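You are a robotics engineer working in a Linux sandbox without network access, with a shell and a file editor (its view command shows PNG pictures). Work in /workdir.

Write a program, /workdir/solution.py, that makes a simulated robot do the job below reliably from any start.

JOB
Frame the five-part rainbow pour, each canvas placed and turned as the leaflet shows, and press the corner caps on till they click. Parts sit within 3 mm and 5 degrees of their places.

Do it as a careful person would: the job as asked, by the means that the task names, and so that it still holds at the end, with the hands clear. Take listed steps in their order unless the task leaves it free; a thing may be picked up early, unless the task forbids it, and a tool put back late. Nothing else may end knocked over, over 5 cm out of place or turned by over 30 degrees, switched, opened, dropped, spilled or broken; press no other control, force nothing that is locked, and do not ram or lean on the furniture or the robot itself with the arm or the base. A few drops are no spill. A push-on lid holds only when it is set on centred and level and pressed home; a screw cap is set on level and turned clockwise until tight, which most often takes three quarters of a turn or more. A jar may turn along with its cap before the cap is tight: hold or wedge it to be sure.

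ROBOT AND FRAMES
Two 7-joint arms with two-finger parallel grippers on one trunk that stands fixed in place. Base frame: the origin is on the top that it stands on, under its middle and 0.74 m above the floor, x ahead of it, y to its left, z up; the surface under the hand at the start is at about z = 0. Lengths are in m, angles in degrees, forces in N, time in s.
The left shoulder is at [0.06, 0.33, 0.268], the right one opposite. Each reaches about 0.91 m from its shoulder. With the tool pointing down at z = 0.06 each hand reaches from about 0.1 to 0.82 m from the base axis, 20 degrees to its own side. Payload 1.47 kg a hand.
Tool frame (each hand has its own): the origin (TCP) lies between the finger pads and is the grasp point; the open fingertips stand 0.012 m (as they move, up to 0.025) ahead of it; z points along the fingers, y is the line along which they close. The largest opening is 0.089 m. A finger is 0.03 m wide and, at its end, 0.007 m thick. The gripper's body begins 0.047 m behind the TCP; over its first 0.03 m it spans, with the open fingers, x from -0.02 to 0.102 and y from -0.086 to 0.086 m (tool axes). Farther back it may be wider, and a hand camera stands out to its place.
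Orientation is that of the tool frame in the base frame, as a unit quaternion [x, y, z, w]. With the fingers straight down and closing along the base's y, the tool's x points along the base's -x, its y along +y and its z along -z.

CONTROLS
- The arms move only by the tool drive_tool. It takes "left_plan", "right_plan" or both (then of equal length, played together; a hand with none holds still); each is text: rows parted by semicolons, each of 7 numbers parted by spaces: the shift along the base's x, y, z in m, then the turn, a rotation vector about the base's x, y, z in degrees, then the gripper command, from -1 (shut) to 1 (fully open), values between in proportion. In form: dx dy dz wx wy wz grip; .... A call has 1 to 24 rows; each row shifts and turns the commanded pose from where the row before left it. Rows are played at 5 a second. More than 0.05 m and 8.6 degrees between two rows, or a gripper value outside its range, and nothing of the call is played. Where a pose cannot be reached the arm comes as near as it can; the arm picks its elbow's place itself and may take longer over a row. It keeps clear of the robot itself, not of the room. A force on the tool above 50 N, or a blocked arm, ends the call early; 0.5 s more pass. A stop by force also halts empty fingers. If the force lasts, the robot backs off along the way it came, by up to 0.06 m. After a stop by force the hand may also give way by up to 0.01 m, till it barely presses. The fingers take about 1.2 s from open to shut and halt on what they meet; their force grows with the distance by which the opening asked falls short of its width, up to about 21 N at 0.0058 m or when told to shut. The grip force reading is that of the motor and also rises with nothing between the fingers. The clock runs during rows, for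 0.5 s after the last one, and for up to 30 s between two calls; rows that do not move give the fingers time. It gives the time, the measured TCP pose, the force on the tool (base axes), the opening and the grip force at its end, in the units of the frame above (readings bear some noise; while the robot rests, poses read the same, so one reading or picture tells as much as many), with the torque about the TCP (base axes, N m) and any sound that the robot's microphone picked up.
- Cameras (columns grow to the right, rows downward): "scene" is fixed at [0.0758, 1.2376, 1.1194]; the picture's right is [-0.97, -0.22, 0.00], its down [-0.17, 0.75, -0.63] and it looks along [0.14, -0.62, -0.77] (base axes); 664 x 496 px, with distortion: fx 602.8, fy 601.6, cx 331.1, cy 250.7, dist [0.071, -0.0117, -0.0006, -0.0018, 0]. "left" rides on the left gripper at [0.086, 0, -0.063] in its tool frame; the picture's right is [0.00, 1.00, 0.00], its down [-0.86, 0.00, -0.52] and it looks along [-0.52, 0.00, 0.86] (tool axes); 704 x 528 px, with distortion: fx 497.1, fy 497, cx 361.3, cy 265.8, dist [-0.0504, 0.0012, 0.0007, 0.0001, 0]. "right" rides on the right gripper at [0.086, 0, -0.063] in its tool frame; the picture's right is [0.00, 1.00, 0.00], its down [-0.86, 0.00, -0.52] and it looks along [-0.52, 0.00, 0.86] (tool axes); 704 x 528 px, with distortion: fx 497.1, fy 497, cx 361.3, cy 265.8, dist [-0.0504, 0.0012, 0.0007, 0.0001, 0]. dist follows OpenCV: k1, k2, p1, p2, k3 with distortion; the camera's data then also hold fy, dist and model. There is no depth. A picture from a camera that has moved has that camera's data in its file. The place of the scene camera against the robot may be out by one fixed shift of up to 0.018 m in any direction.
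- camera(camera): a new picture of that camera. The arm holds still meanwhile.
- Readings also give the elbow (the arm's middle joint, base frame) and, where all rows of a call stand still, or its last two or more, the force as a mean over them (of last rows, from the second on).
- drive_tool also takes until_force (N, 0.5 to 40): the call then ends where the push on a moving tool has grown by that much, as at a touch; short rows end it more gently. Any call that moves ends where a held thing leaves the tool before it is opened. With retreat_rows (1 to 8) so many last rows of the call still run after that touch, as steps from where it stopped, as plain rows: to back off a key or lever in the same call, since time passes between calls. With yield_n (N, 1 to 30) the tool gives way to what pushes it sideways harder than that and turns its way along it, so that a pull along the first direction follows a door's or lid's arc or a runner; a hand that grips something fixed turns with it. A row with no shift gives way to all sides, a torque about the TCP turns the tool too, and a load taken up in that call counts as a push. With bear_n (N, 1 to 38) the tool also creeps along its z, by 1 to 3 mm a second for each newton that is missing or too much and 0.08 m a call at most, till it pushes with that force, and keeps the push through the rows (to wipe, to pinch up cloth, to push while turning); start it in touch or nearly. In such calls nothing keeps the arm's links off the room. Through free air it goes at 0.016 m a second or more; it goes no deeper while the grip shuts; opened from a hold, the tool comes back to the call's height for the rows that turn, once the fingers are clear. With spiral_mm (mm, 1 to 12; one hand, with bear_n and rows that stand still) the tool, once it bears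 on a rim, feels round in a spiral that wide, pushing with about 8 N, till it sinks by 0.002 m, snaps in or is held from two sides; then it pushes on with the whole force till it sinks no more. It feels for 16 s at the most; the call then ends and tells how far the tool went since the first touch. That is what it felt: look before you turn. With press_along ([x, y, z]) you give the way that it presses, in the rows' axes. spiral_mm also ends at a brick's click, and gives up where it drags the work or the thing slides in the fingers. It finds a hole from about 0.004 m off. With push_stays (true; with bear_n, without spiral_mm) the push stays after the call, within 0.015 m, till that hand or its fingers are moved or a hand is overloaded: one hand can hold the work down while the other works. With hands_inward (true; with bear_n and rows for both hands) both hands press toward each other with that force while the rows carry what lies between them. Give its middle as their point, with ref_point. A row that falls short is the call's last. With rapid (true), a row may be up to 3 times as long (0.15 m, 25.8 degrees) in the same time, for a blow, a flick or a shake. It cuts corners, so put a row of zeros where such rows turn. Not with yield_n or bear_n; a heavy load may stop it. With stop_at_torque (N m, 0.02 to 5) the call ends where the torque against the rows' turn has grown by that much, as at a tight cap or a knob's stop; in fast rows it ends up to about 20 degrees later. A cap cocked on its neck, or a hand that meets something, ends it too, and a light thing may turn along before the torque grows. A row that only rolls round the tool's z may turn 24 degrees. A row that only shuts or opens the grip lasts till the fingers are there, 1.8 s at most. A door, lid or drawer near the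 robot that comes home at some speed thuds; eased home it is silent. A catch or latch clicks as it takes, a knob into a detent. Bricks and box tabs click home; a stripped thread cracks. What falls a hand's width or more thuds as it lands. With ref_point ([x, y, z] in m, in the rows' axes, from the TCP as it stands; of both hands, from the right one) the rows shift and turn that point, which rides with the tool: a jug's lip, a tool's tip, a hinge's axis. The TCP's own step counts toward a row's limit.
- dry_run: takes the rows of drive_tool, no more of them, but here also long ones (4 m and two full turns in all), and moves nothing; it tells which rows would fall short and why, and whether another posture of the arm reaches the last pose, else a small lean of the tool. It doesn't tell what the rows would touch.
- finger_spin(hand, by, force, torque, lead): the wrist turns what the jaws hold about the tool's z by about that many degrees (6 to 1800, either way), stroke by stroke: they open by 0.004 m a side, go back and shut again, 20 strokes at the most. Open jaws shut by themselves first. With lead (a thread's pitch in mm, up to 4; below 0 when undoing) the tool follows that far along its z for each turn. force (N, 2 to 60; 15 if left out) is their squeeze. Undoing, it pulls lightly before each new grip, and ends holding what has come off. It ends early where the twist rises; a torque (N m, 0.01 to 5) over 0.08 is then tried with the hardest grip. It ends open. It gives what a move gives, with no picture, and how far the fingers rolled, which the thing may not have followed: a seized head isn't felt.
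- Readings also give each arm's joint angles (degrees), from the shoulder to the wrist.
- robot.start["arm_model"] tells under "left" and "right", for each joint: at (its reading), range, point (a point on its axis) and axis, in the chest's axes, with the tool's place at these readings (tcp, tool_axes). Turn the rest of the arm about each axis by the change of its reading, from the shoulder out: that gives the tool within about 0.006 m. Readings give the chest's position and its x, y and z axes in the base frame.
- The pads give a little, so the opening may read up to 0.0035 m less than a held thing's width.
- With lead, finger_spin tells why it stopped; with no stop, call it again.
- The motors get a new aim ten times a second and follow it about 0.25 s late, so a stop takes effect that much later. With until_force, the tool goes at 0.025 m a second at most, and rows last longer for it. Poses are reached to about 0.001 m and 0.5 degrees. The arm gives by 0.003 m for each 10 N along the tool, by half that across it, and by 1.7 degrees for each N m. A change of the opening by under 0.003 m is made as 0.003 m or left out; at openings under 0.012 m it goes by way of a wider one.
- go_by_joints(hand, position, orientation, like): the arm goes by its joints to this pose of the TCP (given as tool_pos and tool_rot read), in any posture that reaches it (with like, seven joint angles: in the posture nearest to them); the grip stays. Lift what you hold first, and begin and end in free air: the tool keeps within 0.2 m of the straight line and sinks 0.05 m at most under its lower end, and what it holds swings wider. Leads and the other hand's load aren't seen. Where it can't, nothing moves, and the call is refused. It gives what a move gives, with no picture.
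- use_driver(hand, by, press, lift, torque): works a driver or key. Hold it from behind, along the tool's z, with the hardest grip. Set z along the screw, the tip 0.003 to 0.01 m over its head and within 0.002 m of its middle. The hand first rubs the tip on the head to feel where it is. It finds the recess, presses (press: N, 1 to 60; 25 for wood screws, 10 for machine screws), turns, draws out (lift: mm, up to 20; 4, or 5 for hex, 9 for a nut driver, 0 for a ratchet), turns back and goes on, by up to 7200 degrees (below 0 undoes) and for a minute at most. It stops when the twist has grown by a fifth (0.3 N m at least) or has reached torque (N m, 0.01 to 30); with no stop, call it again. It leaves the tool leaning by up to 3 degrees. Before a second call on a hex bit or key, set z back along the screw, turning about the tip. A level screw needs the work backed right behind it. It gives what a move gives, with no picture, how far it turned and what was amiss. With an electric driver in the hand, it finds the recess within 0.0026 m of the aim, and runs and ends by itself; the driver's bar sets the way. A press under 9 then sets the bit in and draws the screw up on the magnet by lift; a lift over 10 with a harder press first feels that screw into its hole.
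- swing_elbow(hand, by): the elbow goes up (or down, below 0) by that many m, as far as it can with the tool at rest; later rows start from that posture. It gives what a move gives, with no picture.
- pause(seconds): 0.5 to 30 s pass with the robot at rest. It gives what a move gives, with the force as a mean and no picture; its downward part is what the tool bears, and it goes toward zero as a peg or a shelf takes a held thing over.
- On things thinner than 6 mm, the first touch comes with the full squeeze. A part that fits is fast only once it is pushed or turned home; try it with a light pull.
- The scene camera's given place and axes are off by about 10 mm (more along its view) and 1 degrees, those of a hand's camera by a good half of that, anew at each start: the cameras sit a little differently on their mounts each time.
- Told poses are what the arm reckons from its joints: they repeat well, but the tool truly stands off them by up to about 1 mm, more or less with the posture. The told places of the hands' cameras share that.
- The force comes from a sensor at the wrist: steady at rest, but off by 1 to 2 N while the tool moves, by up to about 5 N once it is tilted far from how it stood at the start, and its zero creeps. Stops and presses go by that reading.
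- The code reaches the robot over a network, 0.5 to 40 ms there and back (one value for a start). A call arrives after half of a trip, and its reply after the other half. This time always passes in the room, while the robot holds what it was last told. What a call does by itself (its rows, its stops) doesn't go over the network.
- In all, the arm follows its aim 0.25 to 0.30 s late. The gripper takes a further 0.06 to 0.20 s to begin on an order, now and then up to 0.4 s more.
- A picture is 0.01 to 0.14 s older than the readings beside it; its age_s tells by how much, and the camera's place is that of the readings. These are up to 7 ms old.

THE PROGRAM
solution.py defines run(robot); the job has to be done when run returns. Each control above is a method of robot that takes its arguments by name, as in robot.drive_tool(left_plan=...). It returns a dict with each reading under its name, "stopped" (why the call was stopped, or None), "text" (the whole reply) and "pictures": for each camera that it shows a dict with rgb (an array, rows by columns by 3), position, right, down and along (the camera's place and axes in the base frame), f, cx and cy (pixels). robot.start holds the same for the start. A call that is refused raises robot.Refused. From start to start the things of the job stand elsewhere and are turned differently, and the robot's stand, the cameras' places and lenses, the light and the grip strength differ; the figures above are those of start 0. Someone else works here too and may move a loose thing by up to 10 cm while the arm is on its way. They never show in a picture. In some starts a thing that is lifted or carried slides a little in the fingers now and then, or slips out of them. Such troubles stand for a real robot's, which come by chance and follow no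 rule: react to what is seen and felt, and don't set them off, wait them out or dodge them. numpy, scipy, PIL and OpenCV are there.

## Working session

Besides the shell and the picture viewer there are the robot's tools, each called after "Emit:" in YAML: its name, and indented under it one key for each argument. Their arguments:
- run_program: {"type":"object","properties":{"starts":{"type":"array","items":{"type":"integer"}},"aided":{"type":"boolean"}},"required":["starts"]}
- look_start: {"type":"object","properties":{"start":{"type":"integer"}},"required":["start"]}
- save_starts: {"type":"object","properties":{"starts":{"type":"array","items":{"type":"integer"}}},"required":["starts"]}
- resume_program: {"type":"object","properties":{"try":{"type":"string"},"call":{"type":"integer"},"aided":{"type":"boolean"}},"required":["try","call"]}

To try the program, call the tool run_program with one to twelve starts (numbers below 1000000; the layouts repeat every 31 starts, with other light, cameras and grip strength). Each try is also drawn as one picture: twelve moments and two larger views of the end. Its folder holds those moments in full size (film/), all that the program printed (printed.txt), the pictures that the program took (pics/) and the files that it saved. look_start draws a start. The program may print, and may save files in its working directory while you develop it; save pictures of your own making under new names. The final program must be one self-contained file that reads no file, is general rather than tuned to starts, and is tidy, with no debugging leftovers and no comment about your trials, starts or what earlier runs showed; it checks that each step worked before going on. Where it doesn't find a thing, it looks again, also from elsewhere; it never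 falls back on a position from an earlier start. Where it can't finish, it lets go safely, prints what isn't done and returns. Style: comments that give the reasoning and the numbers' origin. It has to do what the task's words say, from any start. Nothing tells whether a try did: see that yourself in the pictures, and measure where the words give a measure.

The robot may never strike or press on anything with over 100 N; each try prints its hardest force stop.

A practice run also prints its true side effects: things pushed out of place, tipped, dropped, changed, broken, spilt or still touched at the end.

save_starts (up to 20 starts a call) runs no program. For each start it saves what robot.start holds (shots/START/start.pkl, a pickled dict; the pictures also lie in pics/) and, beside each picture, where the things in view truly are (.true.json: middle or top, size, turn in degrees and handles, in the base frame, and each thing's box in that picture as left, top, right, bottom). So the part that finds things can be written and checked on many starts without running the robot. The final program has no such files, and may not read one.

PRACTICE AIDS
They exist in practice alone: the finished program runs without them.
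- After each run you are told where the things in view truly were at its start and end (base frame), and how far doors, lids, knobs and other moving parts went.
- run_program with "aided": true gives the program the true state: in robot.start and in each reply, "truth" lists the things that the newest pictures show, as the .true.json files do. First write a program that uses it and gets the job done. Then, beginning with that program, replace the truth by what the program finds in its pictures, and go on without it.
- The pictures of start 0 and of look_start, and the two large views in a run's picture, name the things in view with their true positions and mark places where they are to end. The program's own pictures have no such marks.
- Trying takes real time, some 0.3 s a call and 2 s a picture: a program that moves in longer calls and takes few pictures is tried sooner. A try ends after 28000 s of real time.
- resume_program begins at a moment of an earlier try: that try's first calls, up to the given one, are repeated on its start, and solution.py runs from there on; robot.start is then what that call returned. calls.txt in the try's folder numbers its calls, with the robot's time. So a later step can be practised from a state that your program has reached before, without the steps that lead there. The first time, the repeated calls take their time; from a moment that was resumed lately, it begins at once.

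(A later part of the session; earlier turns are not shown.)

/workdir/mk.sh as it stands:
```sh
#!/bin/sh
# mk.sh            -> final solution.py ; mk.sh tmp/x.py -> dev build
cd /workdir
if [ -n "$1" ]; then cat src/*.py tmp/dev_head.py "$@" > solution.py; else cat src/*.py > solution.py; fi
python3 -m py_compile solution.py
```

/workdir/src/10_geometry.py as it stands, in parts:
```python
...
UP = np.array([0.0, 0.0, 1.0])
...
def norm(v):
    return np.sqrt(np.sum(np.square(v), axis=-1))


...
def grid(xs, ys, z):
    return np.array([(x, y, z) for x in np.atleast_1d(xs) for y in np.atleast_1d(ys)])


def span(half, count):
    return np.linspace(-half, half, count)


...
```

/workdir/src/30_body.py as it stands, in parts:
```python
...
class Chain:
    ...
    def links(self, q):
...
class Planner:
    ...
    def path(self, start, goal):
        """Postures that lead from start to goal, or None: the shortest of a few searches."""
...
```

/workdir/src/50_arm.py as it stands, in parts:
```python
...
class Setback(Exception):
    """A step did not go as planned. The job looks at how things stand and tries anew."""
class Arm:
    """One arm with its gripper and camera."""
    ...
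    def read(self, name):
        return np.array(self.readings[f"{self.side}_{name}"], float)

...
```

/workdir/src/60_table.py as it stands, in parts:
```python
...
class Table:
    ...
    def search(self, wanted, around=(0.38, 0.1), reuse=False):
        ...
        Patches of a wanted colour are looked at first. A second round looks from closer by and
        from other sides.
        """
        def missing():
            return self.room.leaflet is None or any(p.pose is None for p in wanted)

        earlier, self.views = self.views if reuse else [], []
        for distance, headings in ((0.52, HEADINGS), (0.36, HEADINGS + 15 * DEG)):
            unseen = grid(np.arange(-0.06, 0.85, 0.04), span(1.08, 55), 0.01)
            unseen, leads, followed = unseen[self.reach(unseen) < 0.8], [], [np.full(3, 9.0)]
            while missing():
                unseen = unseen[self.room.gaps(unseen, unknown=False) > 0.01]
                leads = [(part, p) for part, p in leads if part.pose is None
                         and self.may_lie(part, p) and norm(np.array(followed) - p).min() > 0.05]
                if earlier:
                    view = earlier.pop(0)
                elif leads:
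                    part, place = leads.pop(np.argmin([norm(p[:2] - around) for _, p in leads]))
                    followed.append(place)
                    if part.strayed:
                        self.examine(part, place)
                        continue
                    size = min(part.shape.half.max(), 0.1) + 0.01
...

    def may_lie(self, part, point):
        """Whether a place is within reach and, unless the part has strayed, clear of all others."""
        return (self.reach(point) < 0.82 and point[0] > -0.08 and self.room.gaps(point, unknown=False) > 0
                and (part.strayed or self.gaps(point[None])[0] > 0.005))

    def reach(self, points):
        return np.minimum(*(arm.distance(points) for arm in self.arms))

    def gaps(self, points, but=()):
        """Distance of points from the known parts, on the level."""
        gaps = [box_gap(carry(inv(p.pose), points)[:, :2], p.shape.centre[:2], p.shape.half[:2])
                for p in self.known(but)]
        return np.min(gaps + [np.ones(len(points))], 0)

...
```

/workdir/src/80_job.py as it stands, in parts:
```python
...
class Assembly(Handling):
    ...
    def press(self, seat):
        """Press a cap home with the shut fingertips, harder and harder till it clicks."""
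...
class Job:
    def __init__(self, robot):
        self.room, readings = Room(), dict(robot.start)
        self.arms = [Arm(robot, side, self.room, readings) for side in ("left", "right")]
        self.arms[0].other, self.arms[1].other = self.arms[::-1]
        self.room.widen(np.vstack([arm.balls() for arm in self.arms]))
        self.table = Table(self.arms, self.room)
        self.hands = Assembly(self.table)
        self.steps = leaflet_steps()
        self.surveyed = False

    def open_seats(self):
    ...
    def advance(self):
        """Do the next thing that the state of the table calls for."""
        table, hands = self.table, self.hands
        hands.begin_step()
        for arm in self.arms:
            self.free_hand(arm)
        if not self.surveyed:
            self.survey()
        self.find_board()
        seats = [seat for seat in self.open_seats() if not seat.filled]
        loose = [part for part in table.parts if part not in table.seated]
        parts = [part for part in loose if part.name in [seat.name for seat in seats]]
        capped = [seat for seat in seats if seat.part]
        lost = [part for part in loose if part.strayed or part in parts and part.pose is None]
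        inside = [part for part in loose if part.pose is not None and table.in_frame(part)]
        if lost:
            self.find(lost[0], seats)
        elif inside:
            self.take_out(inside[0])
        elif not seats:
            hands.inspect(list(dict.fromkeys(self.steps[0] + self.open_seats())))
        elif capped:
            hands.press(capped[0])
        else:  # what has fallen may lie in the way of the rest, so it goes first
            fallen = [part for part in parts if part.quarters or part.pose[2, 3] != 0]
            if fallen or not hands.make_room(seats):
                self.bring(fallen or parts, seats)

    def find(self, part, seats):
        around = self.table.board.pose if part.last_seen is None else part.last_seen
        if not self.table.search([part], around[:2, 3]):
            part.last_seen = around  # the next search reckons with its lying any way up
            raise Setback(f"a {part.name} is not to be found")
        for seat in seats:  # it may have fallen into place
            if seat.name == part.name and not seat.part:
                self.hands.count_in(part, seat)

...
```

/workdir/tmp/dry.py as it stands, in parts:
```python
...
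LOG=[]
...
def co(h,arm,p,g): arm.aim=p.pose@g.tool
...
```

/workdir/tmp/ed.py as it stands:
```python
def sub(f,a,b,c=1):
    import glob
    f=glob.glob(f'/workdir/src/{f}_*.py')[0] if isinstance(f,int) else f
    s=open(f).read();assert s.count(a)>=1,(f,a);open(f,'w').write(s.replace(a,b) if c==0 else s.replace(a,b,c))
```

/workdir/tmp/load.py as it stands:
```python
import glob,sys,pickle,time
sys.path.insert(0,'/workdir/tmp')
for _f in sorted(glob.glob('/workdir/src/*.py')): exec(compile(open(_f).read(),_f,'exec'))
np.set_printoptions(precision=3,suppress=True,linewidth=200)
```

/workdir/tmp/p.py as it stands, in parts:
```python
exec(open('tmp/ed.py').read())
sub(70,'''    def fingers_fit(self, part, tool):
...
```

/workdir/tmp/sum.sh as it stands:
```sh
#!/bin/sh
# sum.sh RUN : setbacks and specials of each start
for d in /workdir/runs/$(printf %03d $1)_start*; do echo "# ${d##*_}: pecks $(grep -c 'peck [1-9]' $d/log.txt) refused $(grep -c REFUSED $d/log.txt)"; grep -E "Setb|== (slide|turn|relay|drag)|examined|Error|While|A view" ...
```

View /workdir/tmp/a.png

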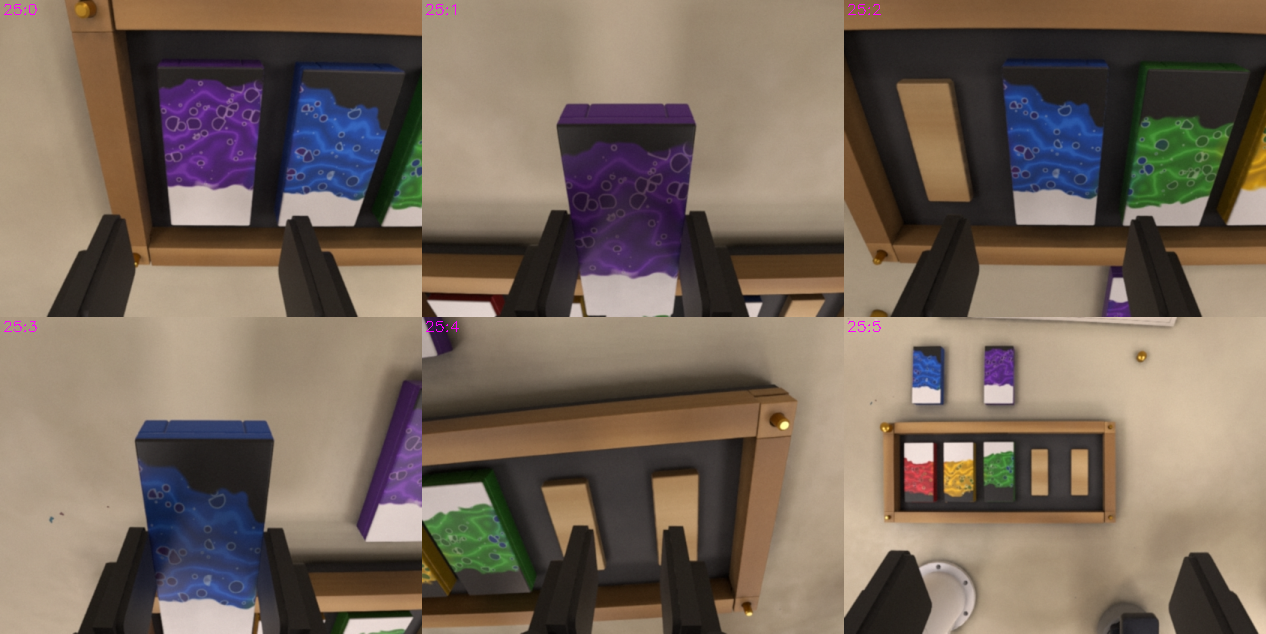

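```bash
cd /workdir; cat tmp/dry.py tmp/dryall.sh; sed -n '/^class Planner/,$p' src/30_body.py; python3 - <<'E'
import cv2,numpy as np,glob
ims=[cv2.resize(cv2.imread(glob.glob(f'/workdir/shots/{s}/pics/*scene.png')[0]),None,fx=.6,fy=.6,interpolation=cv2.INTER_AREA) for s in (25,17,7,0,3,11)]
cv2.imwrite('/workdir/tmp/a.png',np.vstack([np.hstack(ims[:3]),np.hstack(ims[3:])]))
E
```

```text
import sys,glob,re;sys.path.insert(0,'/workdir/tmp')
exec(open('/workdir/tmp/load.py').read())
from lay import layout
import time,pickle
def tname(t): return t['name'].replace(' mini','').replace('frame ','').replace('corner ','').replace('backboard','board').replace('masking ','')
LOG=[]
def trace(*a):
    if a[0]=='==' and a[3]>3.5: LOG.append('%s %s%.1f'%(a[1][:5],a[2][0],a[3]))
    if a[0]=='== slide': LOG.append('SLIDE %s %d,%d'%(a[1][0],*a[2][:2]))
    if a[0]=='==' and a[1][:4]=='long' and a[4]>0: LOG.append('longoff%.1f'%a[4])
    if a[0]=='== relay': LOG.append('RELAY %s %s>%s'%(a[1][:5],a[2][0],a[3][0]))
class Fake:
    class Refused(Exception): pass
    def __init__(s,st): s.start=st;s.n=0
    def go_by_joints(s,hand,position,orientation,like):
        s.n+=1
        if abs(like[4])>100 and position[2]<.14 and LOG[-1:]!=['flip']: LOG.append('flip')
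        return {hand+'_tool_pos':position,hand+'_tool_rot':orientation,hand+'_joint angles':like,'stopped':None}
def pick(h,arm,part,grasp):
    arm.readings[arm.side+'_grip_width']=arm.opening=GRIPS[part.kind].loose;h.hover(arm,part,grasp,part.pose);arm.part,arm.hold=part,inv(grasp.tool);h.table.lose(part)
def lay(h,arm,place):
    p=arm.part;h.hover(arm,p,Grasp(0,inv(arm.hold)),place);arm.part=None;h.table.put(p,place);return p
def set_in(h,arm,seat,place):
    p=lay(h,arm,place);seat.part=p;h.table.seated[p]=inv(h.table.board.pose)@place
def press(h,seat):
    c,arm,way,_=h.best_move(seat.part,[seat.part.pose],ways=presses(seat.part))
    if arm is None: raise Setback('no press')
    r=norm((seat.part.pose[:3,3]-arm.chain.shoulder)[:2])
    if c>2.5 or r>.62: LOG.append('press %s%.1f/%.1f r%.2f'%(arm.side[0],c,way.cost,r))
    h.hover(arm,seat.part,way,seat.part.pose);seat.pressed=True
def insp(h,seats):
    for s in seats: s.checked=True
Assembly.inspect=insp
Assembly.check_board=lambda h,v:None;Arm.look=lambda a:None;Arm.grip=lambda a,w:None;Arm.withdraw=lambda a:None
def co(h,arm,p,g): arm.aim=p.pose@g.tool
Assembly.close_on=co
def dr(a,g,**k): a.readings[a.side+'_tool_pos']=g[:3,3]
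Arm.drive=dr
Assembly.pick=pick;Assembly.lay_down=lay;Assembly.set_in=set_in;Assembly.press=press
_sk=Planner.skirt
def sk(p,path,sh):
    w=_sk(p,path,sh);o=[]
    for way in (path,w):
        P=p.chain.links(np.vstack([np.linspace(a,b,40) for a,b in zip(way,way[1:])]))[-1][0];d=norm(np.diff(P,axis=0));o+=[100*d@sh(P[1:]),100*d.sum()]
    LOG.append('[%d/%d>%d/%d z%d]'%(*o,100*P[:,2].max()));return w
Planner.skirt=sk
def fh(j,arm):
    if arm.part: arm.part.pose=arm.part.last_seen;arm.part=None
Job.free_hand=fh
for s in map(int,sys.argv[1:]) if sys.argv[1:] else range(31):
    st=pickle.load(open(f'/workdir/shots/{s}/start.pkl','rb'));j=Job(Fake(st));j.surveyed=True;T=j.table;LOG.clear();t0=time.process_time();L=flat(.70,.34,-88*DEG);worst=0
    for t in layout(s):
        P=flat(*t['centre'][:2],t['yaw']*DEG);n=tname(t)
        if n=='leaflet': L=P
        else: T.put([p for p in [T.board,T.tape]+T.parts if p.name==n and p.pose is None][0],P)
    j.room.set_leaflet(L)
    if abs(wrap(yaw_of(inv(L)@T.board.pose)))>np.pi/2: T.put(T.board,T.board.pose@flat(0,0,np.pi))
    for k,p in enumerate([p for p in T.parts if p.pose is None]): T.put(p,flat(.4,-.35-.1*k))
    n=0
    while j.open_seats() and n<4:
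        t1=time.process_time()
        try: j.advance()
        except Setback as e: LOG.append('SETBACK '+str(e));n+=1
        worst=max(worst,time.process_time()-t1)
    print(s,'cpu%.0f/%.0f'%(time.process_time()-t0,worst),', '.join(LOG),flush=True)
#!/bin/sh
cd /workdir
(python3 tmp/dry.py $(seq 0 2 30) > tmp/d1.txt 2>&1 & python3 tmp/dry.py $(seq 1 2 30) > tmp/d2.txt 2>&1; wait); cat tmp/d1.txt tmp/d2.txt | sed 's/\[[^]]*\],* *//g;s/, flip//g;s/,* press l3.[0-9]\/0.. r0.[12].//g;s/cpu[0-9]*\/[0-9] //' | sort -n | grep ' [a-zA-Z].*[0-9>]' | cut -c1-200
class Planner:
    """Postures and paths for one arm, with a given opening and load, while the other rests."""

    def __init__(self, chain, room, other_balls, opening, load=(), refused=()):
        self.chain, self.room, self.other, self.opening = chain, room, other_balls, opening
        self.refused = refused
        tips = [(0.015 * i, j * (opening / 2 + 0.007), fingertip(opening)) for i, j in CORNERS]
        self.load = np.vstack([tips, np.reshape(load, (-1, 3))])
        self.radii = np.append(RADII, np.zeros(len(self.load)))

    def slacks(self, q, floor, clear):
        """The room to spare in each posture, by kind; below 0, something is too close.

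        The kinds: mast and leaflet, its own shoulder, the other arm, walls, the far side behind
        the mast, the wrist over its shoulder (where go_by_joints is apt to swing into another
        posture), the links over the table, and the tips and their load over a given floor.
        """
        balls, radii = self.chain.balls(q, self.opening, self.load), self.radii
        moving, size = balls[:, 3:], radii[3:]  # the first link only turns on its column
        own = norm(balls[:, NEAR_HAND, None] - balls[:, None, NEAR_SHOULDER])
        squares = (np.sum(moving ** 2, 2)[..., None] + np.sum(self.other ** 2, 1)
                   - 2 * moving @ self.other.T)
        return np.stack([
            (self.room.gaps(moving[:, 2:]) - size[2:]).min(1) - clear,
            (own - radii[NEAR_HAND, None] - radii[NEAR_SHOULDER]).min((1, 2)) - clear,
            (np.sqrt(np.abs(squares)) - size[:, None] - RADII).min((1, 2)) - clear - APART,
            -(self.room.beyond(moving) + size).max(1),
            np.maximum(moving[..., 0] + 0.02, moving[..., 1] * self.chain.outward - 0.05).min(1),
            np.sum((balls[:, NEAR_HAND.start] - self.chain.shoulder) * rot(2, q[:, 0])[..., 0], 1) - 0.04,
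            (moving[..., 2] - size)[:, :len(RADII) - 7].min(1) - min(floor + 0.024, CARRY_HEIGHT),
            balls[:, len(RADII):, 2].min(1) - floor], 1)

    def slack(self, q, floor, clear=TIGHT):
        return self.slacks(q, floor, clear).min(1)

    def posture(self, tool, floor=CARRY_HEIGHT, clear=TIGHT, near=None):
        """The easiest free posture for a pose, or the one next to a given posture; else None."""
        q = self.chain.postures(tool)
        for refused in self.refused:
            q = q[np.abs(q - refused).max(1) > 12 * DEG]
        if near is not None:
            far = np.abs(q - near).max(1)
            q = q[np.argsort(far)][:min(3, np.sum(far < 35 * DEG))]
        for batch in np.split(q, (6, 40)):
            if len(batch):
                free = batch[self.slack(batch, floor, clear) > 0]
                if len(free):
                    return free[np.argmin(self.cost(free))]
        return None

    def cost(self, q):
        return strain(q) - 90 * np.minimum(self.slacks(q, 0, ROOMY)[:, :3].min(1), 0)

    def stroke(self, tool):
        """Posture over a pose and cost for coming down on it from there, or None."""
        bare = Planner(self.chain, self.room, self.other, self.opening, (), self.refused)
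        low = bare.posture(tool, floor=-4 * MM)  # down there, the load is in a place of its own
        high = None if low is None else self.posture(over(tool), near=low)
        if high is None:
            return None
        return high, self.cost(np.array([low, high])).max()

    def free_share(self, a, b, least):
        """How much of the straight run of the joints from a to b leaves the least room asked."""
        steps = 1 + int(np.abs(b - a).max() / (2.5 * DEG))
        free = (self.slacks(np.linspace(a, b, steps + 1), CARRY_HEIGHT, 0) > least).all(1)
        return 1 if free.all() else max(np.argmin(free) - 1, 0) / steps

    def least_room(self, ends, clear):
        """The room that a path has to leave; between tight ends, it may be as tight as they are."""
        slacks = self.slacks(np.array(ends), CARRY_HEIGHT, 0).min(0)
        return np.minimum(slacks, clear * (np.arange(len(slacks)) < 3)) - 2 * MM

    def passes_other(self, path):
        """Whether a path comes close to the other arm."""
        q = np.vstack([np.linspace(a, b, 50) for a, b in zip(path, path[1:])])
        return self.slacks(q, 0, ROOMY)[:, 2].min() < 0

    def path(self, start, goal):
        """Postures that lead from start to goal, or None: the shortest of a few searches."""
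        draw, found = np.random.default_rng(0), []
        for clear, tries in ((ROOMY, 150), (ROOMY, 150), (ROOMY, 150), (ROOMY, 600), (TIGHT, 2500)):
            least = self.least_room([start, goal], clear)
            if self.free_share(start, goal, least) == 1:
                return [start, goal]
            nodes = None if found and tries > 150 else self.join(start, goal, least, tries, draw)
            if nodes:
                kept = [0]
                while kept[-1] < len(nodes) - 1:  # from each posture on to the farthest in sight
                    kept.append(next(k for k in range(len(nodes) - 1, kept[-1], -1) if k == kept[-1] + 1
                                     or self.free_share(nodes[kept[-1]], nodes[k], least) == 1))
                found.append([nodes[k] for k in kept])
        return min(found, key=self.length, default=None)

    def length(self, path):
        places = self.chain.links(np.array(path))[-1][0]
        return np.sum(0.2 + norm(np.diff(path, axis=0)) + 3 * norm(np.diff(places, axis=0)))

    def skirt(self, path, shunned):
        """The path, or a detour by two places beside it that leads less over shunned ground."""
        def burden(way):
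            q = np.vstack([np.linspace(a, b, 12) for a, b in zip(way, way[1:])])
            places = self.chain.links(q)[-1][0]
            return self.length(way) + 30 * norm(np.diff(places, axis=0)) @ shunned(places[1:])

        start, goal, stations = path[0], path[-1], []
        for q in (0.75 * start + 0.25 * goal, 0.25 * start + 0.75 * goal):
            beside = [self.posture(pose(shift) @ self.chain.tool(q), clear=ROOMY, near=q)
                      for shift in grid(span(0.12, 5), span(0.12, 5), 0.005)]
            stations.append([other for other in beside if other is not None])
        least = self.least_room([start, goal], ROOMY)
        ways = sorted([path] + [[start, *two, goal] for two in itertools.product(*stations)], key=burden)
        return next(way for way in ways if way is path
                    or all(self.free_share(a, b, least) == 1 for a, b in zip(way, way[1:])))

    def join(self, start, goal, least, tries, draw):
        """Grow a tree of free moves from each end till the two meet. They grow first toward
        postures above and outward of the ends, then toward ever more scattered ones."""
        hints = [start, goal]
        for (out, up), q in itertools.product(((0, .05), (.08, .05), (0, .16), (.16, .16)), hints[:2]):
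            tool = self.chain.tool(q)
            outward = unit((tool[:3, 3] - self.chain.shoulder) * (1, 1, 0))
            others = self.chain.postures(pose(out * outward + up * UP) @ tool)
            hints.append(min(others, key=lambda other, q=q: norm(other - q), default=q))
        hints, trees = np.array(hints), ([[start]], [[goal]])  # a tree is a list of its branches
        for k in range(2, tries):
            a, b = hints[draw.integers(len(hints), size=2)]
            aim = a + draw.random() * (b - a) + draw.normal(size=7) * draw.random() * min(k / 100, 1.5)
            aim = hints[k] if k < len(hints) else np.clip(aim, *RANGES.T)
            for tree in (trees[k % 2], trees[1 - k % 2]):
                branch = tree[np.argmin(norm(np.array([branch[-1] for branch in tree]) - aim))]
                share = self.free_share(branch[-1], aim, least)
                if share == 0:
                    break
                aim = aim if share == 1 else branch[-1] + 0.7 * share * (aim - branch[-1])
                tree.append(branch + [aim])
            else:
                if share == 1:
                    return trees[0][-1] + trees[1][-1][-2::-1]
        return None
```

View /workdir/tmp/a.png

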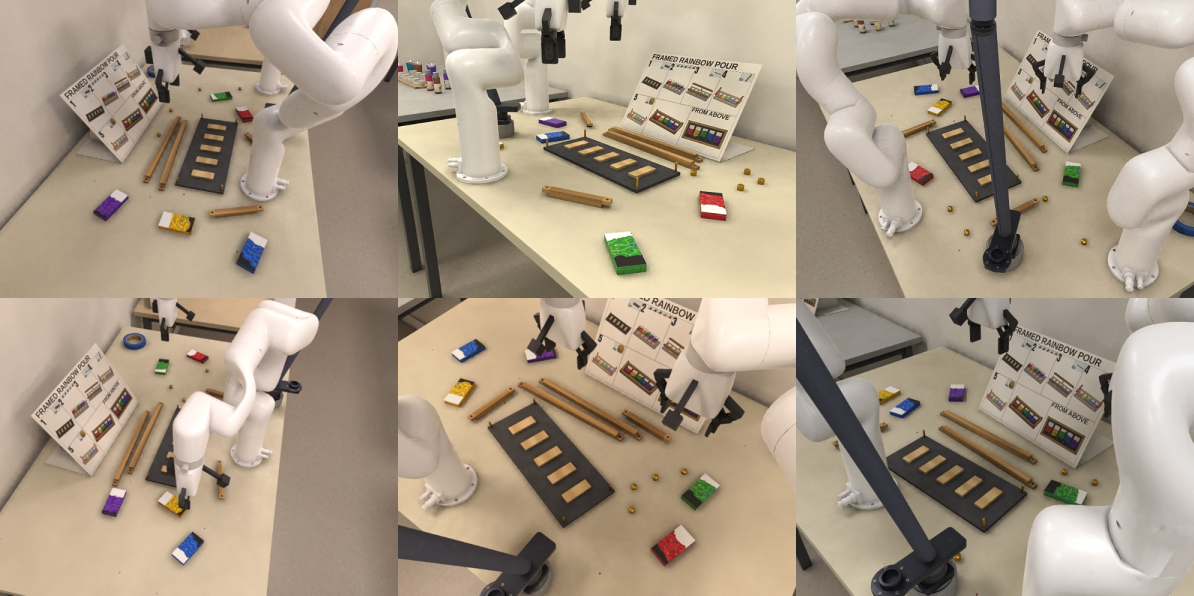

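```bash
cd /workdir && python3 - <<'E'
exec(open('tmp/ed.py').read())
sub('tmp/dry.py',"def fh(j,arm):","""_fo=Arm.follow
def fo(a,path,tool=None):
    if a.part and len(path)>1:
        P=a.chain.links(np.vstack([np.linspace(x,y,40) for x,y in zip(path,path[1:])]))[-1][0];d=norm(np.diff(P,axis=0))
        o=np.array([-cv2.pointPolygonTest(T.top,(float(x),float(y)),True) for x,y,_ in P])
        if o.max()>.015 or d.sum()>.9 or P[:,2].max()>.2: LOG.append('OUT %s %s out%d len%d z%d'%(a.part.name,a.side[0],100*o.max(),100*d.sum(),100*P[:,2].max()))
    return _fo(a,path,tool)
Arm.follow=fo
def fh(j,arm):""")
sub('tmp/dry.py',"def co(h,arm,p,g):","def co(h,arm,p,g,o):")
E
sh tmp/dryall.sh > tmp/dall.txt; cat tmp/d1.txt tmp/d2.txt | sort -n | python3 -c "
import sys,re
for l in sys.stdin:
    o=re.findall(r'(?:OUT|SETBACK) ([^,\n]*)',l)
    if o: print(l.split()[0],o)"
```

```text
0 ['long rail l out-2 len54 z22', 'cap l out-10 len92 z14']
1 ['cap l out0 len83 z20']
4 ['cap l out-3 len90 z16']
5 ['short rail l out-3 len71 z25', 'short rail r out-11 len84 z23']
6 ['long rail l out1 len58 z22', 'short rail l out-3 len81 z25', 'cap l out-7 len94 z21']
7 ['cap l out-7 len90 z12']
8 ['yellow canvas l out-4 len63 z20']
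9 ['long rail l out-9 len56 z34']
10 ['long rail l out2 len57 z23', 'cap l out-8 len93 z15']
11 ['purple canvas l out-4 len76 z26', 'long rail l out-19 len29 z22', 'cap l out-10 len93 z13']
12 ['red canvas r out-11 len70 z25']
14 ['purple canvas l out-2 len70 z22', 'long rail l out-12 len44 z30']
15 ['yellow canvas l out-7 len61 z21', 'cap l out-7 len94 z16']
16 ['long rail l out-3 len69 z29']
17 ['yellow canvas r out-3 len57 z22', 'cap r out0 len82 z22']
18 ['cap l out-4 len91 z13']
20 ['red canvas l out7 len93 z22', 'green canvas r out7 len133 z36', 'long rail l out-6 len23 z20', 'cap l out4 len86 z23']
22 ['red canvas l out0 len96 z45']
24 ['red canvas l out-7 len51 z21', 'long rail l out-1 len75 z22', 'short rail l out-1 len115 z26', 'cap l out2 len31 z12']
25 ['cap l out-1 len104 z20']
26 ['short rail l out-4 len69 z28']
27 ['long rail l out-10 len23 z21', 'cap l out0 len90 z24']
30 ['long rail l out-14 len53 z23', 'short rail l out-5 len94 z22']
```

```bash
cd /workdir && python3 - <<'E'
import pickle
for n in (42,43):
    r,l=pickle.load(open(f'/workdir/runs/039_start17/v{n}.pkl','rb'))
    print(n,l['right_tool_pos'],l['right_joint angles'])
E
sed -n '1,38p;54,132p' src/30_body.py
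```

```text
42 [0.2808, -0.1171, 0.1126] [43.4, -21.3, 0.7, 158.8, 0.2, 42.5, -1.7]
43 [0.0044, -0.1821, 0.0918] [-159.0, -59.6, -60.2, 168.3, 124.7, -65.6, -56.8]


# ---------------------------------------------------------------- the robot's body
# Link offsets and joint ranges are those of robot.start["arm_model"]; the ranges are 5 degrees
# short of the true ones, so that a straight stroke from a planned posture still has room.

UPPER_ARM = np.array([0.0525, 0, 0.293])
FOREARM = np.array([-0.0775, 0, 0.3425])
WRIST = np.array([-0.076, 0, 0.247])
RANGES = DEG * np.array([(-170, 170), (-111, 113), (-170, 170), (32, 176), (-170, 170),
                         (-90, 173), (-170, 170)])

# Balls (x, y, z, radius) that cover each link of the right arm, as its pictures show it.
# The left arm is its mirror image.
LINK_BALLS = [np.array(balls) for balls in (
    [(0, 0, -.07, .048), (0, 0, 0, .05), (0, .04, 0, .05)],
    [(0, .075, 0, .05), (0, .07, .06, .04), (0, .04, .115, .045), (0, 0, .16, .047)],
    [(-.05, 0, -.08, .047), (-.025, 0, -.04, .047), (0, 0, 0, .05), (0, -.035, 0, .048)],
    [(0, -.065, 0, .045), (-.03, -.065, .05, .038), (-.06, -.04, .1, .042), (-.0775, 0, .15, .045)],
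    [(0, 0, -.14, .043), (0, .02, -.09, .042), (0, .055, -.05, .036), (0, .06, 0, .04)],
    [(0, 0, 0, .044), (0, -.03, 0, .042), (-.076, 0, -.02, .042), (-.076, 0, .03, .042),
     (-.076, 0, .08, .042)],
    [(0, 0, -.125, .043), (0, .029, -.09, .036), (0, -.029, -.09, .036), (.055, 0, -.11, .016),
     (.09, 0, -.075, .024)])]
RADII = np.append(np.concatenate(LINK_BALLS)[:, 3], (.024, .024, .018, .018))  # knuckles, fingers
NEAR_SHOULDER, NEAR_HAND = slice(0, 7), slice(17, None)

# What never moves, as upright cylinders (x, y, radius, foot, top): the two arms' columns; the
# mast's foot, its bracket, the mast, which leans back a little, and its head.
POSTS = np.array([(.06, .33, .066, 0, .2), (.06, -.33, .066, 0, .2), (0, 0, .047, 0, .1),
                  (.04, 0, .033, .08, .125), (-.06, 0, .04, .08, .15), (0, 0, .025, .1, .35),
                  (-.015, 0, .03, .35, .9), (0, 0, .12, .88, 1.3)])
BASES = np.array([(0.06, 0.33), (0.06, -0.33)])

OPEN = 0.0889
FINGERS_DOWN = rot(1, np.pi)
MOUNT = pose((0.086, 0, -0.063), rot(1, -31.14 * DEG) @ rot(2, 90 * DEG))  # camera on the tool

    """Kinematics of one arm. A posture is its 7 joint angles; most methods take many at once."""

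    def __init__(self, side):
        self.outward = 1 if side == "left" else -1
        self.shoulder = np.array([0.06, 0.33 * self.outward, 0.268])
        self.signs = np.array([-self.outward, 1] * 3 + [-self.outward])  # posture to readings

    def links(self, q):
        place, turn, out = self.shoulder + 0 * q[..., :3], np.eye(3), []
        for k, offset in enumerate((0, 0, UPPER_ARM, 0, FOREARM, 0, WRIST)):
            before, turn = turn, turn @ rot(2 - k % 2, q[..., k] + np.pi * (k == 6))
            if k in (2, 4, 6):
                place = place + (turn if k == 2 else before) @ offset
            out.append((place, turn))
        return out

    def tool(self, q):
        return pose(*self.links(q)[-1])

    def balls(self, q, opening, load=()):
        """Centres of the balls that cover the arm, followed by the points of what it holds."""
        jaws = [(0, s * (opening / 2 + out), z) for out, z in ((.018, -.055), (.008, -.015))
                for s in (-1, 1)]
        local = [b[:, :3] * (1, -self.outward, 1) for b in LINK_BALLS]
        local[-1] = np.vstack([local[-1], jaws, np.reshape(load, (-1, 3))])
        return np.concatenate([place[..., None, :] + points @ np.swapaxes(turn, -1, -2)
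                               for (place, turn), points in zip(self.links(q), local)], -2)

    def postures(self, tool):
        """Postures that reach a pose, the easiest first.

        With joint 7 given, the wrist's place is known, its distance from the shoulder gives the
        elbow's bend, and the forearm has to stand square to joint 6. Joint 7 is stepped round
        from where the arm lies in one upright plane.
        """
        square = tool[:3, :3].T @ np.cross(UP, tool[:3, 3] - self.shoulder)
        steps = np.concatenate([np.arange(-180, 180, 4.0), (-2, -1, 1, 2, 178, 179, -179, -178)])
        q7 = wrap(np.arctan2(-square[0], -square[1]) + steps * DEG)
        hand = tool[:3, :3] @ rot(2, -q7 - np.pi)
        span = tool[:3, 3] - hand @ WRIST - self.shoulder
        upper, fore, line = norm(UPPER_ARM), norm(FOREARM), unit(span)
        straight = np.arctan2(UPPER_ARM[0], UPPER_ARM[2]) - np.arctan2(FOREARM[0], FOREARM[2])
        found = []
        with np.errstate(invalid="ignore", divide="ignore"):  # out of reach gives nan
            q4 = straight + np.arccos((norm(span) ** 2 - upper ** 2 - fore ** 2) / (2 * upper * fore))
            bent = UPPER_ARM + rot(1, q4) @ FOREARM
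            lead = np.arctan2(bent[:, 0], bent[:, 2])
            along = np.sum(hand[:, :, 1] * line, 1)
            across = hand[:, :, 1] - along[:, None] * line
            cos = (-along / np.tan(q4 - lead) / norm(across))[:, None]
            for s, t in CORNERS:
                e = cos * unit(across) + s * np.sqrt(1 - cos ** 2) * np.cross(line, unit(across))
                arm = np.stack([e, np.cross(line, e), line], 2) @ rot(1, -lead)
                rest = np.swapaxes(arm @ rot(1, q4), 1, 2) @ hand
                found.append(np.stack([
                    np.arctan2(t * arm[:, 1, 2], t * arm[:, 0, 2]), t * np.arccos(arm[:, 2, 2]),
                    np.arctan2(t * arm[:, 2, 1], -t * arm[:, 2, 0]), q4,
                    np.arctan2(-rest[:, 0, 1], rest[:, 1, 1]),
                    np.arctan2(-rest[:, 2, 0], rest[:, 2, 2]), q7], 1))
            q = np.concatenate(found)
            q = q[((q > RANGES[:, 0]) & (q < RANGES[:, 1])).all(1)]
        return q[np.argsort(strain(q))]


def strain(q):
    """How awkward a posture is: 0 for an arm in one upright plane, far from its joints' ends."""
    room = np.minimum(q - RANGES[:, 0], RANGES[:, 1] - q)
    return (q[..., 2] ** 2 + 0.4 * q[..., 4] ** 2 + 0.03 * q[..., 0] ** 2
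            + 4 * np.sum(np.maximum(0.3 - room, 0) ** 2, -1))


COMPASS = rot(2, np.arange(24) * 15 * DEG)[:, :2, 0]
OWN_ROOM = 0.33 * np.abs(COMPASS[:, 1]) + 0.375  # what the arms take up, folded and at rest


class Room:
    """What the arms have to keep off.

    Walls are not looked for. The arms keep within their own room and close to whatever has been
```

```bash
cd /workdir && python3 - <<'E'
exec(open('tmp/ed.py').read())
sub(60,"""            unseen = grid(np.arange(-0.06, 0.85, 0.04), span(1.08, 55), 0.01)
            unseen, leads, followed = unseen[self.reach(unseen) < 0.8], [], [np.full(3, 9.0)]
""","""            unseen, leads, followed = grid(np.arange(-0.3, 0.85, 0.04), span(1.08, 55), 0.01), [], [UP]
            unseen = unseen[self.in_range(unseen, around)]
""")
sub(60,"""                leads = [(part, p) for part, p in leads if part.pose is None
                         and self.may_lie(part, p) and norm(np.array(followed) - p).min() > 0.05]
""","""                leads = [(part, p) for part, p in leads if self.in_range(p, around)
                         and self.may_lie(part, p) and norm(np.array(followed) - p).min() > 0.05]
""")
sub(60,"""    def may_lie(self, part, point):
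        \"\"\"Whether a place is within reach and, unless the part has strayed, clear of all others.\"\"\"
        return (self.reach(point) < 0.82 and point[0] > -0.08 and self.room.gaps(point, unknown=False) > 0
                and (part.strayed or self.gaps(point[None])[0] > 0.005))
""","""    def in_range(self, points, around):
        \"\"\"Whether places are within reach, and ahead of the mast or close to where a search began.\"\"\"
        return (self.reach(points) < 0.81) & ((points[..., 0] > -0.08)
                                              | (norm(points[..., :2] - around) < 0.3))

    def may_lie(self, part, point):
        \"\"\"Whether a missing part may be at a place; only a strayed one may touch others.\"\"\"
        return (part.pose is None and self.room.gaps(point, unknown=False) > 0
                and (part.strayed or self.gaps(point[None])[0] > 0.005))
""")
sub(80,"""            part.last_seen = around  # the next search reckons with its lying any way up
            raise""","""            part.last_seen = around  # the next search reckons with its lying any way up
            self.vain_searches[part] += 1
            if self.vain_searches[part] == 3:  # the rest is done without it, as far as that goes
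                self.table.parts.remove(part)
            raise""")
sub(80,"""        self.surveyed = False
""","""        self.surveyed, self.vain_searches = False, collections.Counter()
""")
sub(80,"""            hands.press(capped[0])
        else:""","""            hands.press(capped[0])
        elif not parts:
            raise Setback(f"a {seats[0].name} is missing")
        else:""")
E
./mk.sh tmp/e_job.py
```

```text
(no output)
```

Emit:
run_program:
  starts: [31,33,34,37,57,58]
  aided: true

```text
start 31: the program ran to its end; ended at 719 s after 555 calls; force stops 0; side effects: none; picture: runs/045_start31/film.png
truly, at the start (base frame, m): frame backboard middle [0.314, 0.348, 0.02], turned -92.0 degrees; red mini canvas middle [0.384, -0.228, 0.008], turned -111.0 degrees; yellow mini canvas middle [0.277, 0.618, 0.008], turned -114.0 degrees; green mini canvas middle [0.53, -0.106, 0.008], turned 5.0 degrees; blue mini canvas middle [0.189, 0.76, 0.008], turned -28.0 degrees; purple mini canvas middle [0.477, 0.656, 0.008], turned 180.0 degrees; long frame rail middle [0.466, 0.331, 0.01], turned -91.0 degrees; long frame rail middle [0.504, 0.395, 0.01], turned -90.0 degrees; short frame rail middle [0.207, 0.024, 0.01], turned -10.0 degrees; corner cap middle [0.316, -0.135, 0.008], turned -27.0 degrees; corner cap middle [0.372, 0.093, 0.008], turned -117.0 degrees; corner cap middle [0.262, 0.076, 0.008], turned -180.0 degrees; corner cap middle [0.452, 0.022, 0.008], turned -63.0 degrees; frame leaflet middle [0.675, 0.353, 0.133], turned -95.0 degrees
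truly, at the end (base frame, m): frame backboard middle [0.317, 0.347, 0.02], turned -93.0 degrees; red mini canvas middle [0.324, 0.482, 0.019], turned -93.0 degrees; yellow mini canvas middle [0.321, 0.415, 0.019], turned -93.0 degrees; green mini canvas middle [0.318, 0.347, 0.019], turned -93.0 degrees; blue mini canvas middle [0.315, 0.279, 0.019], turned -93.0 degrees; purple mini canvas middle [0.312, 0.211, 0.019], turned -93.0 degrees; long frame rail middle [0.242, 0.351, 0.021], turned 87.0 degrees; short frame rail middle [0.309, 0.161, 0.021], turned -3.0 degrees; long frame rail middle [0.393, 0.344, 0.021], turned 87.0 degrees; short frame rail middle [0.326, 0.533, 0.021], turned 177.0 degrees; corner cap middle [0.234, 0.165, 0.039], turned -43.0 degrees; corner cap middle [0.383, 0.158, 0.039], turned -118.0 degrees; corner cap middle [0.251, 0.537, 0.039], turned 142.0 degrees; corner cap middle [0.401, 0.53, 0.039], turned 138.0 degrees
Setback: the long rail does not go down into its place
Setback: the long rail does not go down into its place
Setback: the long rail does not go down into its place
The frame is finished. cpu 42

start 33: the program ran to its end; ended at 569 s after 426 calls; force stops 0; side effects: none; picture: runs/045_start33/film.png
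truly, at the start (base frame, m): frame backboard middle [0.316, 0.088, 0.02], turned -93.0 degrees; red mini canvas middle [0.459, -0.406, 0.008], turned -90.0 degrees; yellow mini canvas middle [0.353, 0.397, 0.008], turned -36.0 degrees; green mini canvas middle [0.288, -0.259, 0.008], turned 41.0 degrees; blue mini canvas middle [0.425, 0.53, 0.008], turned -94.0 degrees; purple mini canvas middle [0.503, 0.387, 0.008], turned -58.0 degrees; long frame rail middle [0.435, 0.1, 0.01], turned -90.0 degrees; short frame rail middle [0.262, 0.561, 0.01], turned -159.0 degrees; long frame rail middle [0.526, 0.067, 0.01], turned -90.0 degrees; short frame rail middle [0.144, 0.035, 0.01], turned 49.0 degrees; corner cap middle [0.368, -0.184, 0.008], turned 107.0 degrees; corner cap middle [0.616, -0.218, 0.008], turned 159.0 degrees; corner cap middle [0.516, -0.208, 0.008], turned 79.0 degrees; frame leaflet middle [0.697, 0.119, 0.133], turned -89.0 degrees
truly, at the end (base frame, m): frame backboard middle [0.316, 0.088, 0.02], turned -93.0 degrees; red mini canvas middle [0.321, 0.223, 0.019], turned -93.0 degrees; yellow mini canvas middle [0.319, 0.156, 0.019], turned -93.0 degrees; green mini canvas middle [0.315, 0.088, 0.019], turned -93.0 degrees; blue mini canvas middle [0.313, 0.02, 0.019], turned -93.0 degrees; purple mini canvas middle [0.31, -0.048, 0.019], turned -93.0 degrees; long frame rail middle [0.391, 0.085, 0.021], turned -93.0 degrees; short frame rail middle [0.308, -0.098, 0.021], turned 178.0 degrees; long frame rail middle [0.24, 0.092, 0.021], turned -93.0 degrees; short frame rail middle [0.324, 0.274, 0.021], turned -2.0 degrees; corner cap middle [0.233, -0.095, 0.039], turned -124.0 degrees; corner cap middle [0.399, 0.27, 0.039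], turned -135.0 degrees; corner cap middle [0.249, 0.277, 0.039], turned -62.0 degrees; corner cap middle [0.382, -0.101, 0.039], turned 72.0 degrees
The frame is finished. cpu 41

start 34: the program ran to its end; ended at 694 s after 493 calls; force stops 0; side effects: none; picture: runs/045_start34/film.png
truly, at the start (base frame, m): frame backboard middle [0.271, 0.179, 0.02], turned -106.0 degrees; red mini canvas middle [0.261, -0.228, 0.008], turned -107.0 degrees; yellow mini canvas middle [0.292, 0.555, 0.008], turned 107.0 degrees; green mini canvas middle [0.432, -0.215, 0.008], turned -101.0 degrees; blue mini canvas middle [0.441, 0.674, 0.008], turned 82.0 degrees; purple mini canvas middle [0.578, 0.472, 0.008], turned 52.0 degrees; long frame rail middle [0.442, 0.242, 0.01], turned -87.0 degrees; short frame rail middle [0.317, 0.441, 0.01], turned -6.0 degrees; long frame rail middle [0.487, 0.2, 0.01], turned -90.0 degrees; short frame rail middle [0.531, 0.017, 0.01], turned 88.0 degrees; corner cap middle [0.4, -0.097, 0.008], turned -67.0 degrees; corner cap middle [0.28, -0.097, 0.008], turned -174.0 degrees; corner cap middle [0.34, -0.065, 0.008], turned 155.0 degrees; corner cap middle [0.463, -0.151, 0.008], turned 128.0 degrees; frame leaflet middle [0.697, 0.091, 0.133], turned -90.0 degrees
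truly, at the end (base frame, m): frame backboard middle [0.272, 0.179, 0.02], turned -106.0 degrees; red mini canvas middle [0.309, 0.309, 0.019], turned -106.0 degrees; yellow mini canvas middle [0.29, 0.245, 0.019], turned -106.0 degrees; green mini canvas middle [0.272, 0.179, 0.019], turned -106.0 degrees; blue mini canvas middle [0.253, 0.114, 0.019], turned -106.0 degrees; purple mini canvas middle [0.234, 0.049, 0.019], turned -106.0 degrees; long frame rail middle [0.344, 0.159, 0.021], turned -106.0 degrees; short frame rail middle [0.219, 0.001, 0.021], turned 164.0 degrees; long frame rail middle [0.199, 0.2, 0.021], turned -106.0 degrees; short frame rail middle [0.323, 0.358, 0.021], turned -16.0 degrees; corner cap middle [0.252, 0.379, 0.039], turned 139.0 degrees; corner cap middle [0.396, 0.337, 0.039], turned -63.0 degrees; corner cap middle [0.148, 0.022, 0.039], turned 147.0 degrees; corner cap middle [0.292, -0.02, 0.039], turned -33.0 degrees
Setback: left arm: stopped (left hand): the held thing left the tool; the commanded pose is now the measured o
The frame is finished. cpu 57

start 37: the program ran to its end; ended at 894 s after 625 calls; force stops 0; side effects: none; picture: runs/045_start37/film.png
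truly, at the start (base frame, m): frame backboard middle [0.277, 0.223, 0.02], turned -90.0 degrees; red mini canvas middle [0.172, -0.118, 0.008], turned 94.0 degrees; yellow mini canvas middle [0.16, 0.501, 0.008], turned 98.0 degrees; green mini canvas middle [0.446, -0.042, 0.008], turned 25.0 degrees; blue mini canvas middle [0.269, 0.654, 0.008], turned 128.0 degrees; purple mini canvas middle [0.512, 0.615, 0.008], turned 125.0 degrees; long frame rail middle [0.447, 0.31, 0.01], turned 101.0 degrees; short frame rail middle [0.556, 0.535, 0.01], turned 179.0 degrees; long frame rail middle [0.531, 0.274, 0.01], turned -93.0 degrees; short frame rail middle [0.182, -0.038, 0.01], turned -1.0 degrees; corner cap middle [0.436, -0.207, 0.008], turned 170.0 degrees; corner cap middle [0.275, -0.171, 0.008], turned 118.0 degrees; corner cap middle [0.351, -0.318, 0.008], turned -107.0 degrees; corner cap middle [0.269, -0.257, 0.008], turned 28.0 degrees; frame leaflet middle [0.696, 0.186, 0.133], turned -89.0 degrees
truly, at the end (base frame, m): frame backboard middle [0.277, 0.223, 0.02], turned -90.0 degrees; red mini canvas middle [0.276, 0.359, 0.019], turned -90.0 degrees; yellow mini canvas middle [0.276, 0.291, 0.019], turned -90.0 degrees; green mini canvas middle [0.276, 0.223, 0.019], turned -90.0 degrees; blue mini canvas middle [0.276, 0.155, 0.019], turned -90.0 degrees; purple mini canvas middle [0.277, 0.087, 0.019], turned -90.0 degrees; long frame rail middle [0.352, 0.223, 0.021], turned -90.0 degrees; long frame rail middle [0.201, 0.222, 0.021], turned 90.0 degrees; short frame rail middle [0.276, 0.409, 0.021], turned 0.0 degrees; corner cap middle [0.352, 0.409, 0.039], turned -125.0 degrees; corner cap middle [0.202, 0.409, 0.039], turned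 56.0 degrees
Setback: the blue canvas is no longer where it was
Setback: left arm: stopped in row 4 (left hand): the held thing left the tool; the commanded pose is now the m
Setback: right arm: stopped (right hand): the held thing left the tool; the commanded pose is now the measured
Setback: left arm: stopped (left hand): the held thing left the tool; the commanded pose is now the measured o
The frame is finished. cpu 92

start 57: the program ran to its end; ended at 658 s after 466 calls; force stops 0; side effects: none; picture: runs/045_start57/film.png
truly, at the start (base frame, m): frame backboard middle [0.27, 0.257, 0.02], turned -90.0 degrees; red mini canvas middle [0.199, -0.218, 0.008], turned -55.0 degrees; yellow mini canvas middle [0.402, 0.597, 0.008], turned 97.0 degrees; green mini canvas middle [0.473, 0.007, 0.008], turned 64.0 degrees; blue mini canvas middle [0.369, 0.758, 0.008], turned -155.0 degrees; purple mini canvas middle [0.203, 0.605, 0.008], turned 178.0 degrees; long frame rail middle [0.399, 0.279, 0.01], turned -95.0 degrees; short frame rail middle [0.162, 0.511, 0.01], turned -7.0 degrees; long frame rail middle [0.466, 0.302, 0.01], turned 90.0 degrees; short frame rail middle [0.076, -0.143, 0.01], turned 80.0 degrees; corner cap middle [0.23, -0.105, 0.008], turned 128.0 degrees; corner cap middle [0.524, -0.122, 0.008], turned 142.0 degrees; corner cap middle [0.482, -0.084, 0.008], turned 7.0 degrees
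truly, at the end (base frame, m): frame backboard middle [0.27, 0.257, 0.02], turned -90.0 degrees; red mini canvas middle [0.27, 0.393, 0.019], turned -90.0 degrees; yellow mini canvas middle [0.269, 0.325, 0.019], turned -90.0 degrees; green mini canvas middle [0.27, 0.257, 0.019], turned -90.0 degrees; blue mini canvas middle [0.27, 0.189, 0.019], turned -90.0 degrees; purple mini canvas middle [0.27, 0.121, 0.019], turned -90.0 degrees; long frame rail middle [0.345, 0.257, 0.021], turned -90.0 degrees; short frame rail middle [0.271, 0.444, 0.021], turned 0.0 degrees; long frame rail middle [0.194, 0.257, 0.021], turned 90.0 degrees; short frame rail middle [0.27, 0.07, 0.021], turned 180.0 degrees; corner cap middle [0.196, 0.443, 0.039], turned 5.0 degrees; corner cap middle [0.346, 0.443, 0.039], turned -33.0 degrees; corner cap middle [0.344, 0.071, 0.039], turned -176.0 degrees; corner cap middle [0.194, 0.071, 0.039], turned -165.0 degrees
Setback: the fingers met something on their way down to the blue canvas
The frame is finished. cpu 55

start 58: the program ran to its end; ended at 705 s after 491 calls; force stops 0; side effects: none; picture: runs/045_start58/film.png
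truly, at the start (base frame, m): frame backboard middle [0.265, 0.238, 0.02], turned -90.0 degrees; red mini canvas middle [0.196, -0.105, 0.008], turned 97.0 degrees; yellow mini canvas middle [0.346, 0.688, 0.008], turned 116.0 degrees; green mini canvas middle [0.187, -0.254, 0.008], turned -37.0 degrees; blue mini canvas middle [0.485, 0.583, 0.008], turned -139.0 degrees; purple mini canvas middle [0.285, 0.503, 0.008], turned -97.0 degrees; long frame rail middle [0.385, 0.217, 0.01], turned -88.0 degrees; long frame rail middle [0.438, 0.247, 0.01], turned -86.0 degrees; short frame rail middle [0.239, 0.008, 0.01], turned -5.0 degrees; corner cap middle [0.078, 0.174, 0.008], turned -170.0 degrees; corner cap middle [0.425, -0.058, 0.008], turned 66.0 degrees; corner cap middle [0.371, -0.246, 0.008], turned 123.0 degrees; corner cap middle [0.417, -0.131, 0.008], turned -105.0 degrees; frame leaflet middle [0.599, 0.244, 0.133], turned -96.0 degrees
truly, at the end (base frame, m): frame backboard middle [0.265, 0.238, 0.02], turned -90.0 degrees; red mini canvas middle [0.263, 0.374, 0.019], turned -90.0 degrees; yellow mini canvas middle [0.264, 0.306, 0.019], turned -90.0 degrees; green mini canvas middle [0.264, 0.238, 0.019], turned -90.0 degrees; blue mini canvas middle [0.266, 0.17, 0.019], turned -90.0 degrees; purple mini canvas middle [0.266, 0.102, 0.019], turned -90.0 degrees; long frame rail middle [0.34, 0.238, 0.021], turned -90.0 degrees; short frame rail middle [0.263, 0.424, 0.021], turned 0.0 degrees; long frame rail middle [0.19, 0.237, 0.021], turned -89.0 degrees; short frame rail middle [0.266, 0.052, 0.021], turned -179.0 degrees; corner cap middle [0.188, 0.423, 0.039], turned 20.0 degrees; corner cap middle [0.338, 0.424, 0.039],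 turned -5.0 degrees; corner cap middle [0.341, 0.052, 0.039], turned 177.0 degrees; corner cap middle [0.191, 0.051, 0.039], turned 153.0 degrees
Setback: left arm: stopped (left hand): the held thing left the tool; the commanded pose is now the measured o
The frame is finished. cpu 65
```

```bash
cd /workdir; sh tmp/sum.sh 45
```

```text
# start31: pecks 38 refused 3
3 ! the long rail does not go down into its place
# start33: pecks 7 refused 0
# start34: pecks 8 refused 0
! left arm: the held thing left the tool; the commanded pose is now th
v84 examined 0.77 1 [288.2 -54.79 -0.82] 151.62 11.32
v84 == relay cap left left [0.42 0.15] 0.00
v86 == turn cap 1 left [0.42 0.15]
v92 examined 0.89 0 [433.16 142.04 -0.56] 172.07 0.95
# start37: pecks 2 refused 2
! the blue canvas is no longer where it was
v27 examined 0.95 0 [233.74 722.57 0.2] 121.20 0.98
! left arm: stopped in row 4 (left hand): the held thing left the tool
v32 examined 0.94 0 [232.7 722.18 0.22] 121.18 0.37
! right arm: the held thing left the tool; the commanded pose is now t
A viewpoint is left out: right arm: the held thing left the tool; the 
v85 examined 0.81 0 [223.09 -39.12 -0.25] 1.81 2.86
! left arm: the held thing left the tool; the commanded pose is now th
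v90 examined 0.66 1 [361.46 -44.71 -7.25] -85.74 18.16
v110 examined 0.65 1 [359.58 -42.59 -0.64] -89.73 0.62
# start57: pecks 4 refused 0
! the fingers met something on their way down to the blue canvas
v31 examined 0.94 0 [321.13 783.06 -0.39] -152.99 0.63
# start58: pecks 6 refused 1
! left arm: the held thing left the tool; the commanded pose is now th
v85 examined 0.86 1 [171.95 184.35 -0.64] -100.61 0.77
v85 == relay cap right right [0.37 -0.07] 7
v87 == turn cap 1 left [0.25 -0.03]
v93 examined 0.80 0 [251.03 -36.16 -1.18] -54.73 3.19
```

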